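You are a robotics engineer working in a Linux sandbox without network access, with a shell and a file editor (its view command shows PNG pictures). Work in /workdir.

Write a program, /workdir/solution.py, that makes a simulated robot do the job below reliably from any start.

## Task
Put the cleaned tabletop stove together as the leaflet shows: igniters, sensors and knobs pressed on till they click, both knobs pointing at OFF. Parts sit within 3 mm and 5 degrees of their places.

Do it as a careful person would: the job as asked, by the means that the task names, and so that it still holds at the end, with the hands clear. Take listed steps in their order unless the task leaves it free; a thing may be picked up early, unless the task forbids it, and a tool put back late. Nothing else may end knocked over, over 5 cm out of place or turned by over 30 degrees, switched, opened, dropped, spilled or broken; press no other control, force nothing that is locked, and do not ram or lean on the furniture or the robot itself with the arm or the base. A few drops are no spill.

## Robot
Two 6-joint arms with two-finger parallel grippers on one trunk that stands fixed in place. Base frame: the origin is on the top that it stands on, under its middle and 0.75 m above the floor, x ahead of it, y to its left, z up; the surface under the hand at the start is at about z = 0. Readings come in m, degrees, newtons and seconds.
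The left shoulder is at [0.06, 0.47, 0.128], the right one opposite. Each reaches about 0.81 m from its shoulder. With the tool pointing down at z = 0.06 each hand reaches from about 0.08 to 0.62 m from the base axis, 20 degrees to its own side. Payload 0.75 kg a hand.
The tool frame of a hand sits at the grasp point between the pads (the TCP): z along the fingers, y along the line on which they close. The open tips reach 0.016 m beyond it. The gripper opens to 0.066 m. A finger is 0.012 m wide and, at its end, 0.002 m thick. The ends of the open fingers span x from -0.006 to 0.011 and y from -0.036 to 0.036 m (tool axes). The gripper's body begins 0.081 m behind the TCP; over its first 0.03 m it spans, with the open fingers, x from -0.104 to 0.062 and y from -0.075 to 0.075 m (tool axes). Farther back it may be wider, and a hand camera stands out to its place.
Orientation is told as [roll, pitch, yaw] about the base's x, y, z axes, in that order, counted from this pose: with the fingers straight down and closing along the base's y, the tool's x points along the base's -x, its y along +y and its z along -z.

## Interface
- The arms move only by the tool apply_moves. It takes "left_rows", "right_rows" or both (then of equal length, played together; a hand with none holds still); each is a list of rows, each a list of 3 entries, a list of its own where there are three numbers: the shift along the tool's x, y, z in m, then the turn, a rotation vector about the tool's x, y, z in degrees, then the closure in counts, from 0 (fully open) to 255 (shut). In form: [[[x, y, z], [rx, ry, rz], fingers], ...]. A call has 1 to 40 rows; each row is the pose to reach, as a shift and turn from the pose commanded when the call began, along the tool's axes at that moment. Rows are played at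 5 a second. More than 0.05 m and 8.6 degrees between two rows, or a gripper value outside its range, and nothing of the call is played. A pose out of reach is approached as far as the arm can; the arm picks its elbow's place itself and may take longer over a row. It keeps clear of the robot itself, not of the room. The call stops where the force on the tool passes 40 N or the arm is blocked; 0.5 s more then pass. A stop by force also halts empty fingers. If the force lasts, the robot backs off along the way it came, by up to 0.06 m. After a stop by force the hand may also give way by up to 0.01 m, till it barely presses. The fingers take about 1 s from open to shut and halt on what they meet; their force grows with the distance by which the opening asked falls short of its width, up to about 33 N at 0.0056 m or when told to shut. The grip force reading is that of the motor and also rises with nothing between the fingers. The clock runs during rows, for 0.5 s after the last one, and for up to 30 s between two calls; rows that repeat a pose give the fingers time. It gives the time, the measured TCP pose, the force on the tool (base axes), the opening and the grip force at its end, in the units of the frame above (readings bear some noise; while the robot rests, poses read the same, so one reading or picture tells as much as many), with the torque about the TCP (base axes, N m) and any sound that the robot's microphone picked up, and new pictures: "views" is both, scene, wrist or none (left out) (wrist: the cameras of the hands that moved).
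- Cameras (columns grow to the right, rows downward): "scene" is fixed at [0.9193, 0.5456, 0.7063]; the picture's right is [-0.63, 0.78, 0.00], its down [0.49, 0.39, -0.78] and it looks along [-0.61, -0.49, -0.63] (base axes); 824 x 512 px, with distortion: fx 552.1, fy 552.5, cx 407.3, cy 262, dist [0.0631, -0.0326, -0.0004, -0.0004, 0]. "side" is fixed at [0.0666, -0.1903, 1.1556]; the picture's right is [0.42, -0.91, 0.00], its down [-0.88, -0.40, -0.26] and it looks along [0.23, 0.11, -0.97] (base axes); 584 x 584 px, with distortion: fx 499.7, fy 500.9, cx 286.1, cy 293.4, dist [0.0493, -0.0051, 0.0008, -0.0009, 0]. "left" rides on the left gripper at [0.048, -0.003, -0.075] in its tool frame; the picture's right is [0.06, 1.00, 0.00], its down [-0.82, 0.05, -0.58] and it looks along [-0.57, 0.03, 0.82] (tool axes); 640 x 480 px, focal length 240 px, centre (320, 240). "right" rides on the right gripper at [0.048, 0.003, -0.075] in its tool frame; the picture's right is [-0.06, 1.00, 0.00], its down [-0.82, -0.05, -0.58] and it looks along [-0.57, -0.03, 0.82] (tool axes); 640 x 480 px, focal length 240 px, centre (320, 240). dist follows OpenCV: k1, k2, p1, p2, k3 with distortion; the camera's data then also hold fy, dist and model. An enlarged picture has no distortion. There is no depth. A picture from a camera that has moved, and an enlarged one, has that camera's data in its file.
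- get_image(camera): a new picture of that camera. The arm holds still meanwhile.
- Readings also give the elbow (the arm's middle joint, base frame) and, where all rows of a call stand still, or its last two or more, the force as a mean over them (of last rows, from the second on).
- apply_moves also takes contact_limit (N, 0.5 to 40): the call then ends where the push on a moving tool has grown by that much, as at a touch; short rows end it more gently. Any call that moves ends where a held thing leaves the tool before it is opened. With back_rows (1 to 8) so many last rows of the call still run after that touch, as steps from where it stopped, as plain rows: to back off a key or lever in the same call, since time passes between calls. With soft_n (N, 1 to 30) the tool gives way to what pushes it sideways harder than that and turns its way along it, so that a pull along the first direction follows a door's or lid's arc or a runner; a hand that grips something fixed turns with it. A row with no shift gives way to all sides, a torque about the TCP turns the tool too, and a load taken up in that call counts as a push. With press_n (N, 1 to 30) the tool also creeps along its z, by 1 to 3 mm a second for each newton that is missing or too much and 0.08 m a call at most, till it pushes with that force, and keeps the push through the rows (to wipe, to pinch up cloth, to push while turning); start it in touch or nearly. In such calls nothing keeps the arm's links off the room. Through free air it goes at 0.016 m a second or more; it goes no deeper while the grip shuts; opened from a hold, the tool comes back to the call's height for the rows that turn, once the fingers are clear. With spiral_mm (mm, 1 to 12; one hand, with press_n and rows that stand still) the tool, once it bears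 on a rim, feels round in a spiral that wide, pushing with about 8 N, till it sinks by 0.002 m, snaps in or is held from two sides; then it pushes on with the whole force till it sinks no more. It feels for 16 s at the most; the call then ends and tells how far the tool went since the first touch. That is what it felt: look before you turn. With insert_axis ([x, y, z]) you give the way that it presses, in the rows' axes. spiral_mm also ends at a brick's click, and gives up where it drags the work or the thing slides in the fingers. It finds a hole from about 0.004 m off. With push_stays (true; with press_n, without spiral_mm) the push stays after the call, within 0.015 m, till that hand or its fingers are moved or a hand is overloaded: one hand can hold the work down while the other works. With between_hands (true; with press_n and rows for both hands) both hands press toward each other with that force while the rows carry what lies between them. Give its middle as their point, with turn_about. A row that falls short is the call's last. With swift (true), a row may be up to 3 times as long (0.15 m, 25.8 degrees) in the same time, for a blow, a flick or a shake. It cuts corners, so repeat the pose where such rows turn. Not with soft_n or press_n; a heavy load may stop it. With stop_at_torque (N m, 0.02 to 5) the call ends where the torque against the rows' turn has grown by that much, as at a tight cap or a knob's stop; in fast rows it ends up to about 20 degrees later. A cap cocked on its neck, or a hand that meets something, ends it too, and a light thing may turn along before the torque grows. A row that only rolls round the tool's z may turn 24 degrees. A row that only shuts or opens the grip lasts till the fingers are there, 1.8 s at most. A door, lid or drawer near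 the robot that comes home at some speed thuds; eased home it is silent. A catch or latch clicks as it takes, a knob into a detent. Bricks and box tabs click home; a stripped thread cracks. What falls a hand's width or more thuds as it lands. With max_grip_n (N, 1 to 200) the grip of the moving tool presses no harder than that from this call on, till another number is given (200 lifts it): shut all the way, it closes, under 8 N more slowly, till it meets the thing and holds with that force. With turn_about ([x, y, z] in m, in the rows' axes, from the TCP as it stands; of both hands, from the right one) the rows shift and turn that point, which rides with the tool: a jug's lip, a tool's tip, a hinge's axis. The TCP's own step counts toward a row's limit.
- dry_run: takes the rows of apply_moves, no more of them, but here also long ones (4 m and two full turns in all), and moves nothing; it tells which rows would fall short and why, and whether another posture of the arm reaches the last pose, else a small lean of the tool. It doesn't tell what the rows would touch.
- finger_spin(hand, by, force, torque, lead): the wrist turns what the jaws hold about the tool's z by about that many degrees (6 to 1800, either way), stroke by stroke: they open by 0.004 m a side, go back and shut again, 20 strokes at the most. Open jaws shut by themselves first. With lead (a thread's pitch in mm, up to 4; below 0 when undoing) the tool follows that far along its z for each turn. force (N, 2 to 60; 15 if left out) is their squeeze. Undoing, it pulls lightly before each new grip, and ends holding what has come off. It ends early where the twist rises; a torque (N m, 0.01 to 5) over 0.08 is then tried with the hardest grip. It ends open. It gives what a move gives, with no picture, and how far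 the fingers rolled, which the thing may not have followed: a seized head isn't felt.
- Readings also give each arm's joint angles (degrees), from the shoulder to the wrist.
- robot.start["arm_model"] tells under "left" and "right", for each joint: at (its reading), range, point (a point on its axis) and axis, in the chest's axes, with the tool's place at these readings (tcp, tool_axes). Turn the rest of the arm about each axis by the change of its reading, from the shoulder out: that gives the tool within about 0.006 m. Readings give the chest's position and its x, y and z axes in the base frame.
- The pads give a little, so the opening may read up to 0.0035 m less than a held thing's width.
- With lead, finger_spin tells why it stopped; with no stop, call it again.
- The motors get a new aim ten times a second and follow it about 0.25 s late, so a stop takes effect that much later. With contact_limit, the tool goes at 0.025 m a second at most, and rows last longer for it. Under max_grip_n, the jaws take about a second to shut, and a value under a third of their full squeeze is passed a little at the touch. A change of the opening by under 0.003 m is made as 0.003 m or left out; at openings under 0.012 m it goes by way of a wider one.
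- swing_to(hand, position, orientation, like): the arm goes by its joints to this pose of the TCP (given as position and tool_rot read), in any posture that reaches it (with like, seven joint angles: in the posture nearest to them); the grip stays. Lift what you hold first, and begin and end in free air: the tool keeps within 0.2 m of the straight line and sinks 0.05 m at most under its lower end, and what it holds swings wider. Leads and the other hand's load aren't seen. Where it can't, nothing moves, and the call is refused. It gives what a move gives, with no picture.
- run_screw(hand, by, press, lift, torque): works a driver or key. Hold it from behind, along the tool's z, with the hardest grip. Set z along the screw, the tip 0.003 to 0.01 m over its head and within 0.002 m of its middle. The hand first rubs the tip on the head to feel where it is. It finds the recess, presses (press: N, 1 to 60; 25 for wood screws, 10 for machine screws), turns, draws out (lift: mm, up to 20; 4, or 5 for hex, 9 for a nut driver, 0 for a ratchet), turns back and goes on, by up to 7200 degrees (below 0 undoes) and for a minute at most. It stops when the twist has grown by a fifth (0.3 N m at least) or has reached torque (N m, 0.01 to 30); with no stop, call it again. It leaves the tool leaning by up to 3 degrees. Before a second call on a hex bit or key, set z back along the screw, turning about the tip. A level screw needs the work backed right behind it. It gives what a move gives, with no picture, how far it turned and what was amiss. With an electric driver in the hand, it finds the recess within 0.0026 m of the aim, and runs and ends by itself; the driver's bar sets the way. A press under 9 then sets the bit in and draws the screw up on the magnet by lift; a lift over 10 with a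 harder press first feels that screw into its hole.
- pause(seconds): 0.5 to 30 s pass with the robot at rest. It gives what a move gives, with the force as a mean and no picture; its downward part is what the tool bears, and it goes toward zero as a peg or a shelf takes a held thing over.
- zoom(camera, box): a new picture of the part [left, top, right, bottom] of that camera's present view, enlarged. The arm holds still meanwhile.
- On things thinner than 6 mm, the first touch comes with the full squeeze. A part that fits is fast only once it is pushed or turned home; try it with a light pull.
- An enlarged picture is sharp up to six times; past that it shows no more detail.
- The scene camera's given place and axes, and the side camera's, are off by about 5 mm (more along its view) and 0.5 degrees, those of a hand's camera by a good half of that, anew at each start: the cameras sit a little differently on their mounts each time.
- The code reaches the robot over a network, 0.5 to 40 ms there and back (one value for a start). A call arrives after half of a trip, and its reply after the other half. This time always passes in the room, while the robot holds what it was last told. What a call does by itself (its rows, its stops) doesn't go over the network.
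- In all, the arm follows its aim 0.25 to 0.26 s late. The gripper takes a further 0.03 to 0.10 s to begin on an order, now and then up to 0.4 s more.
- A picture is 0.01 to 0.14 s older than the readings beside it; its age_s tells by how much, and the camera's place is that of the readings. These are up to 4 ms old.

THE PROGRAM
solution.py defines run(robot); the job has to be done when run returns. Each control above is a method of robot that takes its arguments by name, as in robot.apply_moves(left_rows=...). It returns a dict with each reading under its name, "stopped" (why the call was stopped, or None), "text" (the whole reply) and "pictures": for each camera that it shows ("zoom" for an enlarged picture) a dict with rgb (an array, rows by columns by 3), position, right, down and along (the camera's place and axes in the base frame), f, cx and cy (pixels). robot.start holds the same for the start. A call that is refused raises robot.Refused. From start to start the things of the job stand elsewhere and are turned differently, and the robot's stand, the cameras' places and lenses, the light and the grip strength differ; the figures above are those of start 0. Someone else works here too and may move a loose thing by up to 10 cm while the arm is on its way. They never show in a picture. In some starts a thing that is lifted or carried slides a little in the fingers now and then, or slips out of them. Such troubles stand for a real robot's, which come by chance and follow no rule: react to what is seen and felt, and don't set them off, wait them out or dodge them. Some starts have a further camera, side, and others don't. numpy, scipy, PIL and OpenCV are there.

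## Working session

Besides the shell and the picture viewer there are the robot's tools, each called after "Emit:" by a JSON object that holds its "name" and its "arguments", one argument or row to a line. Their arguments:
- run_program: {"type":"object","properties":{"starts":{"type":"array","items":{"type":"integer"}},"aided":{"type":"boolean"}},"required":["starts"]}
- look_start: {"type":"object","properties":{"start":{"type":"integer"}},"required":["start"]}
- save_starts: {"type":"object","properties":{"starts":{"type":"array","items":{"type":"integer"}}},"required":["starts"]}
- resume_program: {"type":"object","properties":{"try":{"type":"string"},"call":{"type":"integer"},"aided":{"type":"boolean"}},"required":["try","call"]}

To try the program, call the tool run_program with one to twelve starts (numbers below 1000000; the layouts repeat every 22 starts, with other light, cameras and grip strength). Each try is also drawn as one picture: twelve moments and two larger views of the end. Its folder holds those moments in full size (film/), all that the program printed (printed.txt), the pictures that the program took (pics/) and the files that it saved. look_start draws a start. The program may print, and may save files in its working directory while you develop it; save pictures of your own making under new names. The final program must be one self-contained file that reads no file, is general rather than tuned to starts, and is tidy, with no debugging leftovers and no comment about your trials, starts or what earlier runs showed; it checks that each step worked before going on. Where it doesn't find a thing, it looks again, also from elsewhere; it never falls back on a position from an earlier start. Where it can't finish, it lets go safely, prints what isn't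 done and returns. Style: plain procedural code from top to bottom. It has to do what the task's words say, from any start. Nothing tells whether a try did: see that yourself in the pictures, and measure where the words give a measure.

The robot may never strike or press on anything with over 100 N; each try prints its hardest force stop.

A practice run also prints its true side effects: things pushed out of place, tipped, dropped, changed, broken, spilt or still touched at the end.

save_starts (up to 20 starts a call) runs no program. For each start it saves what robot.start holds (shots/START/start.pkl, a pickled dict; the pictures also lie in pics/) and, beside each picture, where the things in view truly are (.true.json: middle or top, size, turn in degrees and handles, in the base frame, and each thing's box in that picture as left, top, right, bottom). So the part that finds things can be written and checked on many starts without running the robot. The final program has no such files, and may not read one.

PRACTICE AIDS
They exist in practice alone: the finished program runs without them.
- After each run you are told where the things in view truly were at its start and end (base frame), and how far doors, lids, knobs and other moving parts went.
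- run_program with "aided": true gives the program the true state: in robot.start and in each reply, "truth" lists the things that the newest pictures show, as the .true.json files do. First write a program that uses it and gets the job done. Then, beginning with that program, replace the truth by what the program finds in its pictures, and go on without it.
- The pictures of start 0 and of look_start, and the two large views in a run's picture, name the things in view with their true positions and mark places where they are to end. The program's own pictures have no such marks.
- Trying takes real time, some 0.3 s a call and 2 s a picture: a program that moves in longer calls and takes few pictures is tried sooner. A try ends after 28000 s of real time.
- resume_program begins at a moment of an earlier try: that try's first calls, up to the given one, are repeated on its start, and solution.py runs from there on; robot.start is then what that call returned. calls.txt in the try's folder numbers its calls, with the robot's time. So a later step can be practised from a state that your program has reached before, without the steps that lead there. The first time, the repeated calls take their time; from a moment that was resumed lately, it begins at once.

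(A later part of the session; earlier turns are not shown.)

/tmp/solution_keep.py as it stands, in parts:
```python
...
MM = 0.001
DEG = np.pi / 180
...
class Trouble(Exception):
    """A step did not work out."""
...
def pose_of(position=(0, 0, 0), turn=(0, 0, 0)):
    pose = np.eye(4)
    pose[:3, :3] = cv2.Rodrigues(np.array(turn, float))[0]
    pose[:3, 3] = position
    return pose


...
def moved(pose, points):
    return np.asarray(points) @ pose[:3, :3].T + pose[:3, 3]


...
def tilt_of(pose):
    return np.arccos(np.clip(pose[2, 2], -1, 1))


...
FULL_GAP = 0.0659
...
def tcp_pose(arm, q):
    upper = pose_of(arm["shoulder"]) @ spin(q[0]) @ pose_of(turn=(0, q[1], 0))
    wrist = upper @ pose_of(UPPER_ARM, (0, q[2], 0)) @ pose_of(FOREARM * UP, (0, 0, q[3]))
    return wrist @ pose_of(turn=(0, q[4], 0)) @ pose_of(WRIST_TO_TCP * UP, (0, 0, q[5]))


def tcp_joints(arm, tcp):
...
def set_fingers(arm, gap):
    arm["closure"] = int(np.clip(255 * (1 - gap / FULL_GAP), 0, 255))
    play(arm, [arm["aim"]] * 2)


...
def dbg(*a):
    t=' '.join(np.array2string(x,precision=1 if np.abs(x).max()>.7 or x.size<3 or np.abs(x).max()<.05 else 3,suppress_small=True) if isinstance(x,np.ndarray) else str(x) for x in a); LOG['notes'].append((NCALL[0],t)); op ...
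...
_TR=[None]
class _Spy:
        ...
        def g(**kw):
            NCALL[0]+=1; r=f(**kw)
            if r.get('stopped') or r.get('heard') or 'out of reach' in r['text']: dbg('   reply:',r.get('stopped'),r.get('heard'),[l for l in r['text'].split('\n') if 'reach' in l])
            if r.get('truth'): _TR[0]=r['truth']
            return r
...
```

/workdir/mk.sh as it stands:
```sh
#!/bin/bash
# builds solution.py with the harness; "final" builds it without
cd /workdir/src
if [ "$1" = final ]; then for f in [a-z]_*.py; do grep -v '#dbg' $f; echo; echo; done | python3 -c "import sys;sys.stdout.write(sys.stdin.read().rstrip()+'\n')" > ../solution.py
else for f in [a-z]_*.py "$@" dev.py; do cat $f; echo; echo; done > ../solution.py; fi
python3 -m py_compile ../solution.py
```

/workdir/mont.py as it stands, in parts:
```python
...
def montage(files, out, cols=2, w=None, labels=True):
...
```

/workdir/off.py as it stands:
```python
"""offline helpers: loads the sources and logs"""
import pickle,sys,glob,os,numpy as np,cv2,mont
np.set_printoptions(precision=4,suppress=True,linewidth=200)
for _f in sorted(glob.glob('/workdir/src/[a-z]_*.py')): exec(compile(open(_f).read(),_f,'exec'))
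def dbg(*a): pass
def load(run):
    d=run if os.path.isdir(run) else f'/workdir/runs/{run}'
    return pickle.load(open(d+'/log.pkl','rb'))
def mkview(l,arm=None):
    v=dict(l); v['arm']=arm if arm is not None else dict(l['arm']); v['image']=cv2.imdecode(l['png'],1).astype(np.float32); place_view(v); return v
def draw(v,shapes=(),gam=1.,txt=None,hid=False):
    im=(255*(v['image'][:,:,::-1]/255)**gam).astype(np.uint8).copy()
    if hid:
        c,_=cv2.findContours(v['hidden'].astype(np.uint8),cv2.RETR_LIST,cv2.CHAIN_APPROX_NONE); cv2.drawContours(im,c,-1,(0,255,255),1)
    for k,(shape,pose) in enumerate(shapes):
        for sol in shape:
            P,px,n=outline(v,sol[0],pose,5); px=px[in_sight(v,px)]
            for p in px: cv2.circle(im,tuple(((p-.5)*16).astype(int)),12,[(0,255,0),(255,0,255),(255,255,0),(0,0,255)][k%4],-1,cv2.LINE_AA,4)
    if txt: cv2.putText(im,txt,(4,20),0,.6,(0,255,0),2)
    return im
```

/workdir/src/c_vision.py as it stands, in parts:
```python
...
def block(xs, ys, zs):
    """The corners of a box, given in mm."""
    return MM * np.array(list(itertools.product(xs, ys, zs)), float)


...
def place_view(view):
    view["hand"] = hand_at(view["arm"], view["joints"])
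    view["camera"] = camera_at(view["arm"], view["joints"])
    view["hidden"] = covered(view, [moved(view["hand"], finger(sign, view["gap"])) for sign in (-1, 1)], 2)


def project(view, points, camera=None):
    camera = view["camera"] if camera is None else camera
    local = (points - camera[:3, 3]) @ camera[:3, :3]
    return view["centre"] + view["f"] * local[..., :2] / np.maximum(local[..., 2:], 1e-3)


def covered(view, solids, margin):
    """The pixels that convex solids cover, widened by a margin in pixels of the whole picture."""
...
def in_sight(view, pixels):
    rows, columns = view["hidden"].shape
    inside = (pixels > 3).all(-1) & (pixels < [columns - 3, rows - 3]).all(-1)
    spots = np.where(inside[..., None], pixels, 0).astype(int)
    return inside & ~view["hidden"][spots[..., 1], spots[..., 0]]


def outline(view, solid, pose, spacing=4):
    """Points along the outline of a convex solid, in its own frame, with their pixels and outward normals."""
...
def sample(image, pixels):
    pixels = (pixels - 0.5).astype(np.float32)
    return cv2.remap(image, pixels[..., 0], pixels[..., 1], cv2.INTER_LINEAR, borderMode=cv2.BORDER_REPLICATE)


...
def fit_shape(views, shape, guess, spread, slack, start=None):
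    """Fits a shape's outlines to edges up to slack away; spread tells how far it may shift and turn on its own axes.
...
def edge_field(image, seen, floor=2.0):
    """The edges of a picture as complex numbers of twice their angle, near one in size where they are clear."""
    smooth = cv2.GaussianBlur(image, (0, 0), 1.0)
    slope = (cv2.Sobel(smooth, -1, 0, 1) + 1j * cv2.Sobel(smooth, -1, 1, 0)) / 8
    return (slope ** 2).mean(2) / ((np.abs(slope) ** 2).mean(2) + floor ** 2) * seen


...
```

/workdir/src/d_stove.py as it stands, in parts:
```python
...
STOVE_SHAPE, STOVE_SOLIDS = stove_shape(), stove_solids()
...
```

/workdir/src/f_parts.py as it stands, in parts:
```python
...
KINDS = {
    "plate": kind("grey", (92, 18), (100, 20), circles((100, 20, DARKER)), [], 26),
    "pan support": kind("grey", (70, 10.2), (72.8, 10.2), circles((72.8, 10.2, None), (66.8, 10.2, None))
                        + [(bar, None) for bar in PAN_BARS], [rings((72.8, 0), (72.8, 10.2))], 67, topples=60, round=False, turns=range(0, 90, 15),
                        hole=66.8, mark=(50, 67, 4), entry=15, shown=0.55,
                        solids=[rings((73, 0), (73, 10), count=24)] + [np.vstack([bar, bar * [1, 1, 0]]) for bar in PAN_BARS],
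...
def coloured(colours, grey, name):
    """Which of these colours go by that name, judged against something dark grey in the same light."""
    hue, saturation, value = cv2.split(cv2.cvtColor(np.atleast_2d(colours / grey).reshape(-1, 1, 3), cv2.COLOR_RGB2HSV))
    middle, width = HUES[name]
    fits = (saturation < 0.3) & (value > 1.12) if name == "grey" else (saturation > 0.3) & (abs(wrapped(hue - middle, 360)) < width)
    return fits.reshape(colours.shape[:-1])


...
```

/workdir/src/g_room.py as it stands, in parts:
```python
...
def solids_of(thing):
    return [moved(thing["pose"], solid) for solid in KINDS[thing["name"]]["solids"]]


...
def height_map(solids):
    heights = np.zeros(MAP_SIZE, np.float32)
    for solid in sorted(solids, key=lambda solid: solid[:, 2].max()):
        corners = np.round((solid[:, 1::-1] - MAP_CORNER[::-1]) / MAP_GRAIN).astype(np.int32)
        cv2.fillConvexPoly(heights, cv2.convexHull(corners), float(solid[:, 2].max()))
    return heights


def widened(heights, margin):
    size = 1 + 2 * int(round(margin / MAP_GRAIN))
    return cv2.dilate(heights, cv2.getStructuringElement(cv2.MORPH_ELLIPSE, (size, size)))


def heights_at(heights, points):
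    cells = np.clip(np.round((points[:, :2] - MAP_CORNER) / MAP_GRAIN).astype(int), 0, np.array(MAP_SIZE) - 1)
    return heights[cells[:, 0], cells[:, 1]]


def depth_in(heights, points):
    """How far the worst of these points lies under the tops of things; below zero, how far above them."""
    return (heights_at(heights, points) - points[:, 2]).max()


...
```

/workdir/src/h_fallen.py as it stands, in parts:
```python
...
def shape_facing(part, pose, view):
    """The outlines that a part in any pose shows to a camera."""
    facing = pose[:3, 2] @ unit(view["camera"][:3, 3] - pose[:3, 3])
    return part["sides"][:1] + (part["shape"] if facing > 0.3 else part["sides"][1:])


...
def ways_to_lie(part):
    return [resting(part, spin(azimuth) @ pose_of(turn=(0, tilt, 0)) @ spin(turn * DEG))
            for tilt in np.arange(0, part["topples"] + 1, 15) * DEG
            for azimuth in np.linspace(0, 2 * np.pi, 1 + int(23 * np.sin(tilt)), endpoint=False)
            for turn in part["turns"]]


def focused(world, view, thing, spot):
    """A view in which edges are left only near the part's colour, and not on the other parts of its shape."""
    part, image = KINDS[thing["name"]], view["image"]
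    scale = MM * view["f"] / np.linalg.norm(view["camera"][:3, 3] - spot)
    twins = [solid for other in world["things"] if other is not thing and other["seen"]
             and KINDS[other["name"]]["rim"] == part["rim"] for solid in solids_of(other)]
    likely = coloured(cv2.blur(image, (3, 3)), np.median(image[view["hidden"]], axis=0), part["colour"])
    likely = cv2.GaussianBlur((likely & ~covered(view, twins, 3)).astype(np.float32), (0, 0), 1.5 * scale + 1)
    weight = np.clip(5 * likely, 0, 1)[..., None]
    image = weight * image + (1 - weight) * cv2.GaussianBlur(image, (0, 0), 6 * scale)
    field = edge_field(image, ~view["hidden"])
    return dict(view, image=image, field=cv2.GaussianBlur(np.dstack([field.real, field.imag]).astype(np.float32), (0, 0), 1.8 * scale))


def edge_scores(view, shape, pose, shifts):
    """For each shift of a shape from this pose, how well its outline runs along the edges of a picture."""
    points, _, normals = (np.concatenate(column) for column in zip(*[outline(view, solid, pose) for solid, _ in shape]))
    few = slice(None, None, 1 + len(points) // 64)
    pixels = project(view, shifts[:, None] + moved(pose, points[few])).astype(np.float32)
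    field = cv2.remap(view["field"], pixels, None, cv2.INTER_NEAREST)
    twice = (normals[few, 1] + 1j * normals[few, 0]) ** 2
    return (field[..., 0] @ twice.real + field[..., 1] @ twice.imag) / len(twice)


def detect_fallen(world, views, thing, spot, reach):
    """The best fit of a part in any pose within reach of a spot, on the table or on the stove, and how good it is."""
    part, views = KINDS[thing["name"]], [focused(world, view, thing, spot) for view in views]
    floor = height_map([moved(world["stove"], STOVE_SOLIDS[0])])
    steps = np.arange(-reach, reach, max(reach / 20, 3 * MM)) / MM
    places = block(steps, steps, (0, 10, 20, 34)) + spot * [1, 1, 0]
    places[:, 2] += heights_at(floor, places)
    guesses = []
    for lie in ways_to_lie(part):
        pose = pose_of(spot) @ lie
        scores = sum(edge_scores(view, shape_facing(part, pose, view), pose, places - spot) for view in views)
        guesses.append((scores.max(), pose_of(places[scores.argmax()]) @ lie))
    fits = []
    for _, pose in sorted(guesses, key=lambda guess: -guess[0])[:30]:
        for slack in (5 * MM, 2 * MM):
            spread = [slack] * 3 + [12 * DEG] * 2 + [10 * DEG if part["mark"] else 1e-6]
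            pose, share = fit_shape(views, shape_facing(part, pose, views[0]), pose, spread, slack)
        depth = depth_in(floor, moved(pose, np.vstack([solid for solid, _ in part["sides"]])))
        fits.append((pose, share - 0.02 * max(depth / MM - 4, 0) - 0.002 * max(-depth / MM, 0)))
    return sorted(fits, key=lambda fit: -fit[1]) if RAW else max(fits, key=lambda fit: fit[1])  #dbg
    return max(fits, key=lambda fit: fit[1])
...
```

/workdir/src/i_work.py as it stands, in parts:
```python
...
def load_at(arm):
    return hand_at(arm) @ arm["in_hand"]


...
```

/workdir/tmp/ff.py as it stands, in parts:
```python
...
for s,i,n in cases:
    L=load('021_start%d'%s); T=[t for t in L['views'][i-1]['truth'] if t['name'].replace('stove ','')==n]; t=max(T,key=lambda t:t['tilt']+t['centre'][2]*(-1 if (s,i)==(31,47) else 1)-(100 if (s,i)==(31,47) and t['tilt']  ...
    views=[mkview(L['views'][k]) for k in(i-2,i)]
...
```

View /workdir/tmp/a.png

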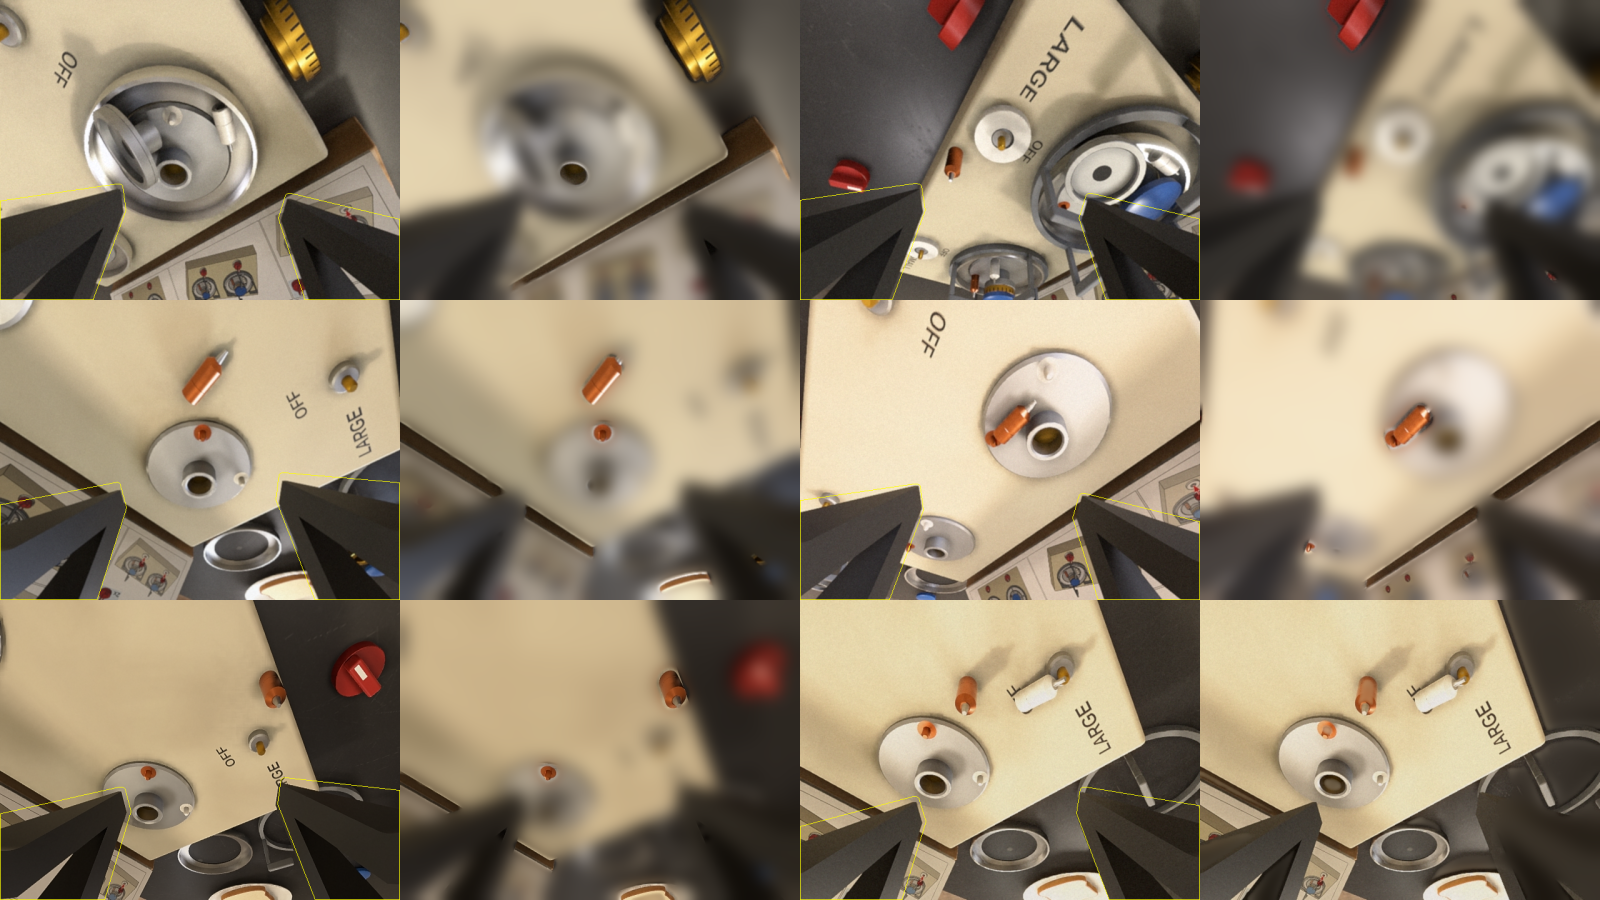

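```bash
cd /workdir && python3 - <<'E'
p='src/h_fallen.py'; s=open(p).read()
a=s.index('def focused'); b=s.index('def edge_scores')
s=s[:a]+'''def focused(world, view, thing, spot):
    """A view with maps of where a thing's colour shows, the other parts of its shape aside, and of the edges there."""
    part, image = KINDS[thing["name"]], view["image"]
    scale = MM * view["f"] / np.linalg.norm(view["camera"][:3, 3] - spot)
    twins = [solid for other in world["things"] if other is not thing and other["seen"]
             and KINDS[other["name"]]["rim"] == part["rim"] for solid in solids_of(other)]
    likely = coloured(cv2.blur(image, (3, 3)), np.median(image[view["hidden"]], axis=0), part["colour"])
    likely = (likely & ~covered(view, twins, 3)).astype(np.float32)
    likely = np.clip(4 * cv2.GaussianBlur(likely, (0, 0), 1.2 * scale + 1), 0, 1)
    field = edge_field(image, likely * ~view["hidden"])
    field = cv2.GaussianBlur(np.dstack([field.real, field.imag]).astype(np.float32), (0, 0), 1.8 * scale)
    return dict(view, likely=likely, field=field)


def colour_share(view, solid, pose):
    """How much of a solid's outline has the colour that is looked for."""
    pixels = outline(view, solid, pose)[1]
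    return np.where(in_sight(view, pixels), sample(view["likely"], pixels[None])[0], 0.7).mean()


'''+s[b:]
s=s.replace('''        depth = depth_in(floor''','''        share *= min(np.mean([colour_share(view, part["sides"][0][0], pose) for view in views]) / 0.85, 1)
        depth = depth_in(floor''')
open(p,'w').write(s)
E
./mk.sh && time python3 tmp/ff.py
```

```text
23 55 large burner base tilt 180 7.8s 0.78 0 d[ 2 -1 -1] t179 | 0.72 0 d[ 3 -2  3] t167 | 0.31 0 d[-1  0 -2] t52
38 63 small burner base tilt 152 7.7s 0.75 0 d[-1 -1  0] t150 | 0.54 0 d[-3  1  4] t160 | 0.46 0 d[ 3 -4 -8] t67
26 62 large burner base tilt 48 7.3s 0.69 0 d[-2  3 -2] t47 | 0.39 0 d[ 0 -6  9] t157 | 0.39 0 d[ 1 -5  4] t39
26 68 small burner base tilt 16 6.3s 0.77 0 d[-2  3 -2] t15 | 0.59 0 d[-1  6 -3] t23 | 0.48 0 d[-4  9  0] t36
26 74 large flame ring tilt 90 5.9s 0.20 0 d[  33 -105   80] t47 | 0.15 0 d[ 60 -40  52] t121 | 0.13 0 d[  44 -100   77] t55
26 229 knob tilt 90 16.8s 0.78 0 d[-3  2 -3] t90 | 0.56 0 d[ 9  0 -2] t94 | 0.41 0 d[6 1 5] t68
23 49 drip ring tilt 33 3.2s 0.80 0 d[-2 -2 -1] t33 | 0.53 0 d[ 0 -5 -9] t32 | 0.38 0 d[-2  2 -5] t30
25 54 drip ring tilt 27 3.1s 0.82 0 d[-7 -6  4] t27 | 0.48 0 d[3 1 4] t24 | 0.47 0 d[-1 -5  1] t22
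26 209 pan support tilt 9 13.5s 0.45 0 d[ 5 -1 -9] t2 | 0.40 0 d[  6  -7 -15] t2 | 0.36 0 d[ 3 17  6] t15
22 30 flame sensor tilt 91 5.6s 0.56 0 d[26 22  3] t29 | 0.53 0 d[30 27 -4] t29 | 0.52 0 d[27 23  9] t166
26 38 igniter tilt 90 6.1s 0.84 0 d[-3  3 -1] t90 | 0.61 0 d[-9  1 -2] t72 | 0.58 0 d[-10   0  -2] t93
31 41 igniter tilt 60 5.7s 0.94 0 d[ 41 -26   4] t0 | 0.75 0 d[ 4  2 -5] t118 | 0.63 0 d[ 6  3 -9] t96
39 29 flame sensor tilt 90 5.8s 0.75 0 d[0 0 0] t89 | 0.59 0 d[ 0 -3  0] t146 | 0.58 0 d[-2  0  5] t70
39 35 igniter tilt 74 5.3s 0.92 0 d[-1  1 -3] t80 | 0.80 0 d[-1  2 -4] t114 | 0.78 0 d[0 1 6] t58
39 41 igniter tilt 90 6.0s 0.86 0 d[-1  0 -1] t89 | 0.63 0 d[-1  0  0] t114 | 0.60 0 d[-10  -1   4] t63
25 68 large flame ring tilt 0 6.3s 0.90 0 d[-4 -6 -1] t1 | 0.69 0 d[-3 -6  8] t167 | 0.55 0 d[-2 -7  1] t47
26 28 flame sensor tilt 0 6.4s 0.89 0 d[-3  2  0] t0 | 0.75 0 d[-4  4 -1] t19 | 0.59 0 d[-4  0  6] t152
31 47 igniter tilt 0 6.5s 0.80 0 d[4 1 0] t0 | 0.48 0 d[ 45 -22  -3] t176 | 0.47 0 d[ 68 -47  -7] t52
31 69 large burner base tilt 0 7.6s 0.83 0 d[ 5  0 -1] t1 | 0.60 0 d[ 8 -4  6] t68 | 0.60 0 d[12 -9  2] t86
26 84 large burner cap tilt 0 5.9s 0.01 0 d[-71 -62  15] t45 | 0.01 0 d[-63 -60   0] t6 | 0.01 0 d[-66 -55  14] t47
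real	2m20.392s
user	2m20.408s
sys	0m6.276s
```

```bash
cd /workdir && cat > tmp/fm.py <<'E'
import sys,time; sys.path.insert(0,'/workdir')
from off import *
cases=[(26,74,'large flame ring'),(22,30,'flame sensor'),(26,209,'pan support')]
ims=[]
for s,i,n in cases:
    L=load('021_start%d'%s); T=[t for t in L['views'][i-1]['truth'] if t['name'].replace('stove ','')==n]; t=max(T,key=lambda t:t['tilt']+t['centre'][2]); c=np.array(t['centre'])
    l=L['views'][i]; world=dict(stove=l['stove'],things=l['things'])
    for k in ((i-2,i) if n!='pan support' else (i-3,i-1)):
        v=mkview(L['views'][k]); f=focused(world,v,dict(name=n),c); a=draw(v,hid=True); cv2.circle(a,tuple(project(v,c).astype(int)),5,(0,255,0),-1); ims+= [a,draw(dict(f,image=f['image']*f['likely'][...,None]))]
mont.montage(ims,'tmp/a.png',4,400)
E
python3 tmp/fm.py
```

```text
(no output)
```

View /workdir/tmp/a.png

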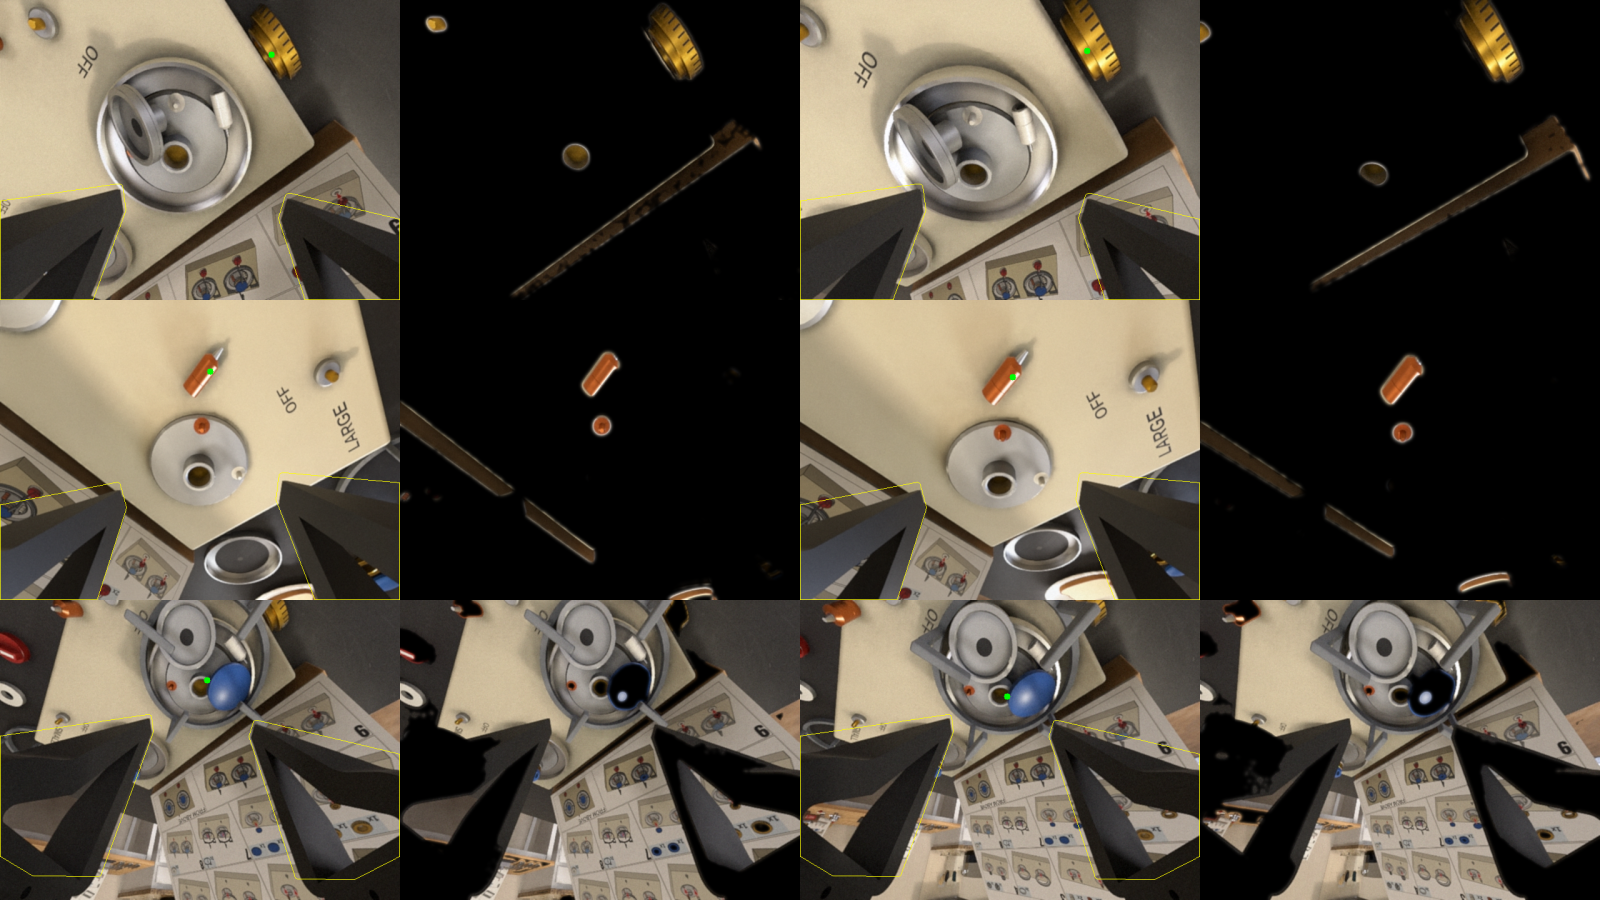

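```bash
cd /workdir && cat > tmp/fm2.py <<'E'
import sys,time; sys.path.insert(0,'/workdir')
from off import *
s,i,n=22,30,'flame sensor'
L=load('021_start%d'%s); T=[t for t in L['views'][i-1]['truth'] if t['name'].replace('stove ','')==n]; t=max(T,key=lambda t:t['tilt']+t['centre'][2]); c=np.array(t['centre'])
l=L['views'][i]; world=dict(stove=l['stove'],things=l['things']); thing=dict(name=n); spot=np.array([c[0],c[1],.04]); reach=.073
views=[mkview(L['views'][k]) for k in(i-2,i)]
part, views = KINDS[thing["name"]], [focused(world, view, thing, spot) for view in views]
floor = height_map([moved(world["stove"], STOVE_SOLIDS[0])])
steps = np.arange(-reach, reach, max(reach / 20, 3 * MM)) / MM
places = block(steps, steps, (0, 10, 20, 34)) + spot * [1, 1, 0]
places[:, 2] += heights_at(floor, places)
guesses = []
for lie in ways_to_lie(part):
    pose = pose_of(spot) @ lie
    scores = sum(edge_scores(view, shape_facing(part, pose, view), pose, places - spot) for view in views)
    guesses.append((scores.max(), pose_of(places[scores.argmax()]) @ lie))
guesses.sort(key=lambda g:-g[0])
for k,(sc,p) in enumerate(guesses):
    d=(moved(p,(0,0,.017))-c)/MM
    if k<5 or (np.hypot(*d[:2])<10 and k<90): print(k,round(sc,2),d.round(),round(tilt_of(p)/DEG),round(np.arctan2(p[1,2],p[0,2])/DEG))
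print(t)
E
python3 tmp/fm2.py
```

```text
0 0.55 [ 9. -5.  6.] 135 21
1 0.52 [ 9. -4.  9.] 150 30
2 0.5 [ 5. -7. 10.] 165 180
3 0.48 [23. 20. 11.] 30 -120
4 0.47 [ -3. -15.  44.] 165 120
5 0.45 [ 3. -4. -1.] 90 180
8 0.43 [ 3. -3.  1.] 105 -172
9 0.43 [ 5. -4.  9.] 150 150
10 0.43 [ 3. -6.  7.] 60 -162
14 0.4 [ 5. -5.  3.] 120 18
18 0.39 [ 4. -5.  1.] 105 16
19 0.39 [ 3. -4.  3.] 120 180
20 0.39 [ 9. -4. 10.] 45 0
25 0.37 [ 3. -4.  1.] 105 172
27 0.36 [ 2. -7. 10.] 45 -169
29 0.35 [ 3. -3.  4.] 75 -172
32 0.35 [ 3. -4.  7.] 60 180
33 0.35 [ 3. -6.  4.] 75 -157
36 0.34 [ 3. -6. -1.] 90 -165
40 0.33 [ 4. -5. -1.] 90 15
42 0.32 [ 1. -7. 13.] 120 0
43 0.32 [ 0. -7. 11.] 105 0
47 0.31 [ 5. -5.  1.] 105 31
51 0.29 [ 3. -6.  3.] 120 -162
54 0.29 [ 9. -4.  6.] 135 0
59 0.27 [ 3. -6.  1.] 105 -157
61 0.27 [ 3. -5. -1.] 90 165
68 0.26 [ 9. -5. 10.] 45 21
72 0.26 [ 3. -4.  4.] 75 172
84 0.24 [ 4. -5. -1.] 90 30
88 0.23 [ 9. -2.  6.] 135 -148
{'name': 'flame sensor', 'centre': [0.376, -0.02, 0.064], 'size': [0.012, 0.012, 0.034], 'yaw': -82.0, 'tilt': 91, 'foot_top_z': [0.055, 0.073]}
```

```bash
cd /workdir && cat >> tmp/fm2.py <<'E'
ims=[]
for k in (5,8,40):
    pose=guesses[k][1]
    for slack in (5 * MM, 2 * MM):
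        spread = [slack] * 3 + [12 * DEG] * 2 + [1e-6]
        pose, share = fit_shape(views, shape_facing(part, pose, views[0]), pose, spread, slack)
    print(share,[colour_share(view, part["sides"][0][0], pose) for view in views],depth_in(floor, moved(pose, np.vstack([solid for solid, _ in part["sides"]]))))
    for v in views:
        p=project(v,c); R=int(v['f']*.03/np.linalg.norm(v['camera'][:3,3]-c)); k=300/(2*R)
        z=dict(v,image=cv2.warpAffine(v['image'],np.array([[k,0,150-k*p[0]+k/2-.5],[0,k,150-k*p[1]+k/2-.5]]),(300,300),flags=cv2.INTER_CUBIC).clip(0,255),f=v['f']*k,centre=(v['centre']-p)*k+150); place_view(z)
        ims.append(draw(z,[(shape_facing(KINDS[n],pose,v),pose)]))
mont.montage(ims,'tmp/a.png',6,250)
E
python3 tmp/fm2.py | tail -3
```

```text
0.6567164179104478 [np.float32(0.6570815), np.float32(0.6734146)] 0.0024966468135108055
0.664179104477612 [np.float32(0.6570654), np.float32(0.6724097)] 0.002467896038380782
0.3333333333333333 [np.float32(0.46020356), np.float32(0.49315706)] 0.015672254211915537
```

View /workdir/tmp/a.png

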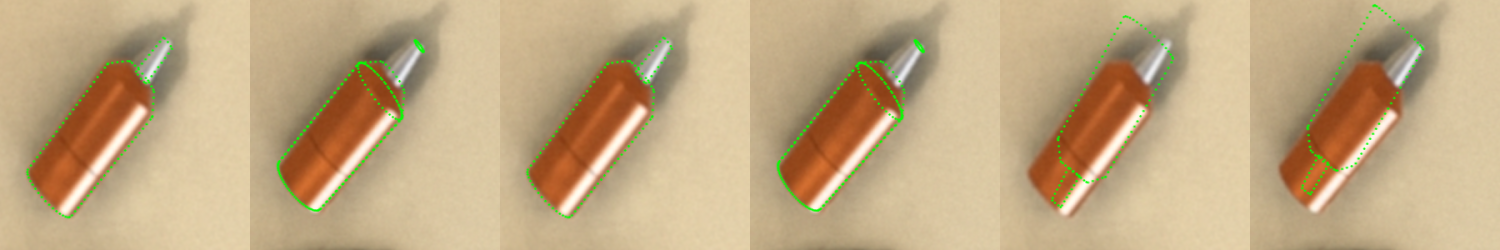

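```bash
cd /workdir && python3 - <<'E'
p='src/h_fallen.py'; s=open(p).read()
s=s.replace("for view in views]) / 0.85, 1)","for view in views]) / 0.68, 1)")
s=s.replace("0.7).mean()","0.6).mean()")
s=s.replace("depth = depth_in(floor, moved(","depth = depth_in(-widened(-floor, 6 * MM), moved(")
open(p,'w').write(s)
E
cat > src/exp7.py <<'E'
# experiment: drop parts on their way, let the real recovery work, go on whatever happens
RNG=[None]; ARMED=[False]; DROP_P=.4; ONLY=None
_order=order
def order(arm,control,**kw):
    import inspect
    key=arm['name']+'_rows'; st=[f.function for f in inspect.stack()[:8]]
    if ARMED[0] and arm['load'] and control=='apply_moves' and 'carry' in st and 'put' in st:
        ARMED[0]=False
        rows=kw[key]; k=int(RNG[0].integers(3,max(len(rows),4))); rows=[list(r) for r in (rows+rows[-1:]*2)[:k+2]]
        for r in rows[k:]: r[2]=max(0,int(255*(1-(arm['gap']+.012)/FULL_GAP)))
        before=tcp_pose(arm,arm['aim']); _order(arm,control,**{key:rows},views='none')
        arm['aim']=tcp_joints(arm,before@pose_of(rows[-1][0],np.array(rows[-1][1])*DEG))
        dbg('DROP',arm['load']['name'],k,len(kw[key]),load_at(arm)[:3,3],'from',arm['load']['pose'][:3,3])
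        set_fingers(arm,0)
        raise Trouble('the held thing left the tool')
    _order(arm,control,**kw)
_lc=look_closely
def look_closely(world,arm,thing,spot):
    _lc(world,arm,thing,spot)
    T=[(t['centre'],t['tilt']) for t in (_TR[0] or []) if t['name'].replace('stove ','')==thing['name']]
    dbg('  truth',thing['seen'],T)
_fs=fill_seat
def fill_seat(world,name,seat):
    if RNG[0] is None: RNG[0]=np.random.default_rng(int(abs(world['stove'][0,3]*1e7)))
    ARMED[0]=RNG[0].random()<DROP_P and (ONLY is None or any(o in name for o in ONLY))
    _fs(world,name,seat)
E
./mk.sh exp7.py && python3 tmp/ff.py 4 9 8
```

```text
26 74 large flame ring tilt 90 6.8s 0.60 0 d[-3  4 -4] t90 | 0.45 0 d[-12   9   5] t87 | 0.42 0 d[-4  6  2] t109
22 30 flame sensor tilt 91 6.1s 0.71 0 d[25 21 10] t157 | 0.56 0 d[23 21 12] t26 | 0.56 0 d[26 22  3] t29
26 209 pan support tilt 9 15.6s 0.45 0 d[ 5 -3 -9] t1 | 0.39 0 d[  6  -8 -12] t3 | 0.35 0 d[17 -3  3] t13
```

```bash
cd /workdir && python3 - <<'E'
p='src/h_fallen.py'; s=open(p).read()
s=s.replace('''    """A view with maps of where a thing's colour shows, the other parts of its shape aside, and of the edges there."""''','''    """A view with maps of where a thing's colour shows and of the edges there; what is known to look like it is left out."""''')
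s=s.replace('''    likely = coloured(cv2.blur''','''    twins += [moved(world["stove"], solid) for solid, _ in STOVE_SHAPE if np.ptp(solid[:, 0]) < 25 * MM]
    likely = coloured(cv2.blur''')
s=s.replace("covered(view, twins, 3)","covered(view, twins, 2)").replace("[:30]","[:40]")
open(p,'w').write(s)
E
./mk.sh exp7.py && python3 tmp/ff.py 9 10 11 12 13 14 16 17
```

```text
22 30 flame sensor tilt 91 7.0s 0.79 0 d[ 3 -2 -3] t92 | 0.60 0 d[ 2 -3  0] t72 | 0.55 0 d[ 3 -8 10] t163
26 38 igniter tilt 90 8.2s 0.86 0 d[-3  3 -1] t90 | 0.66 0 d[-8  1 -1] t101 | 0.61 0 d[-10   1  -1] t75
31 41 igniter tilt 60 6.5s 0.94 0 d[ 41 -26   4] t0 | 0.80 0 d[5 1 0] t58 | 0.61 0 d[ 6  5 -9] t113
39 29 flame sensor tilt 90 7.1s 0.74 0 d[0 0 0] t86 | 0.60 0 d[-3 -1  6] t62 | 0.59 0 d[ 1 -2 -4] t120
39 35 igniter tilt 74 6.0s 0.93 0 d[-1  1 -3] t79 | 0.81 0 d[-1  2 -3] t114 | 0.81 0 d[ 0  2 10] t125
39 41 igniter tilt 90 6.8s 0.86 0 d[-1  0 -1] t89 | 0.57 0 d[-10  -1   3] t65 | 0.57 0 d[-12   0   1] t83
26 28 flame sensor tilt 0 5.8s 0.88 0 d[-3  2  0] t0 | 0.72 0 d[-4  5  2] t27 | 0.61 0 d[ -6   3 -10] t170
31 47 igniter tilt 0 6.9s 0.80 0 d[4 1 0] t0 | 0.52 0 d[ 2 -2 10] t30 | 0.49 0 d[ 45 -22  -3] t176
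```

```bash
cd /workdir && sed -i 's/DROP_P=.4/DROP_P=.25/' src/exp7.py && ./mk.sh exp7.py
```

```text
(no output)
```

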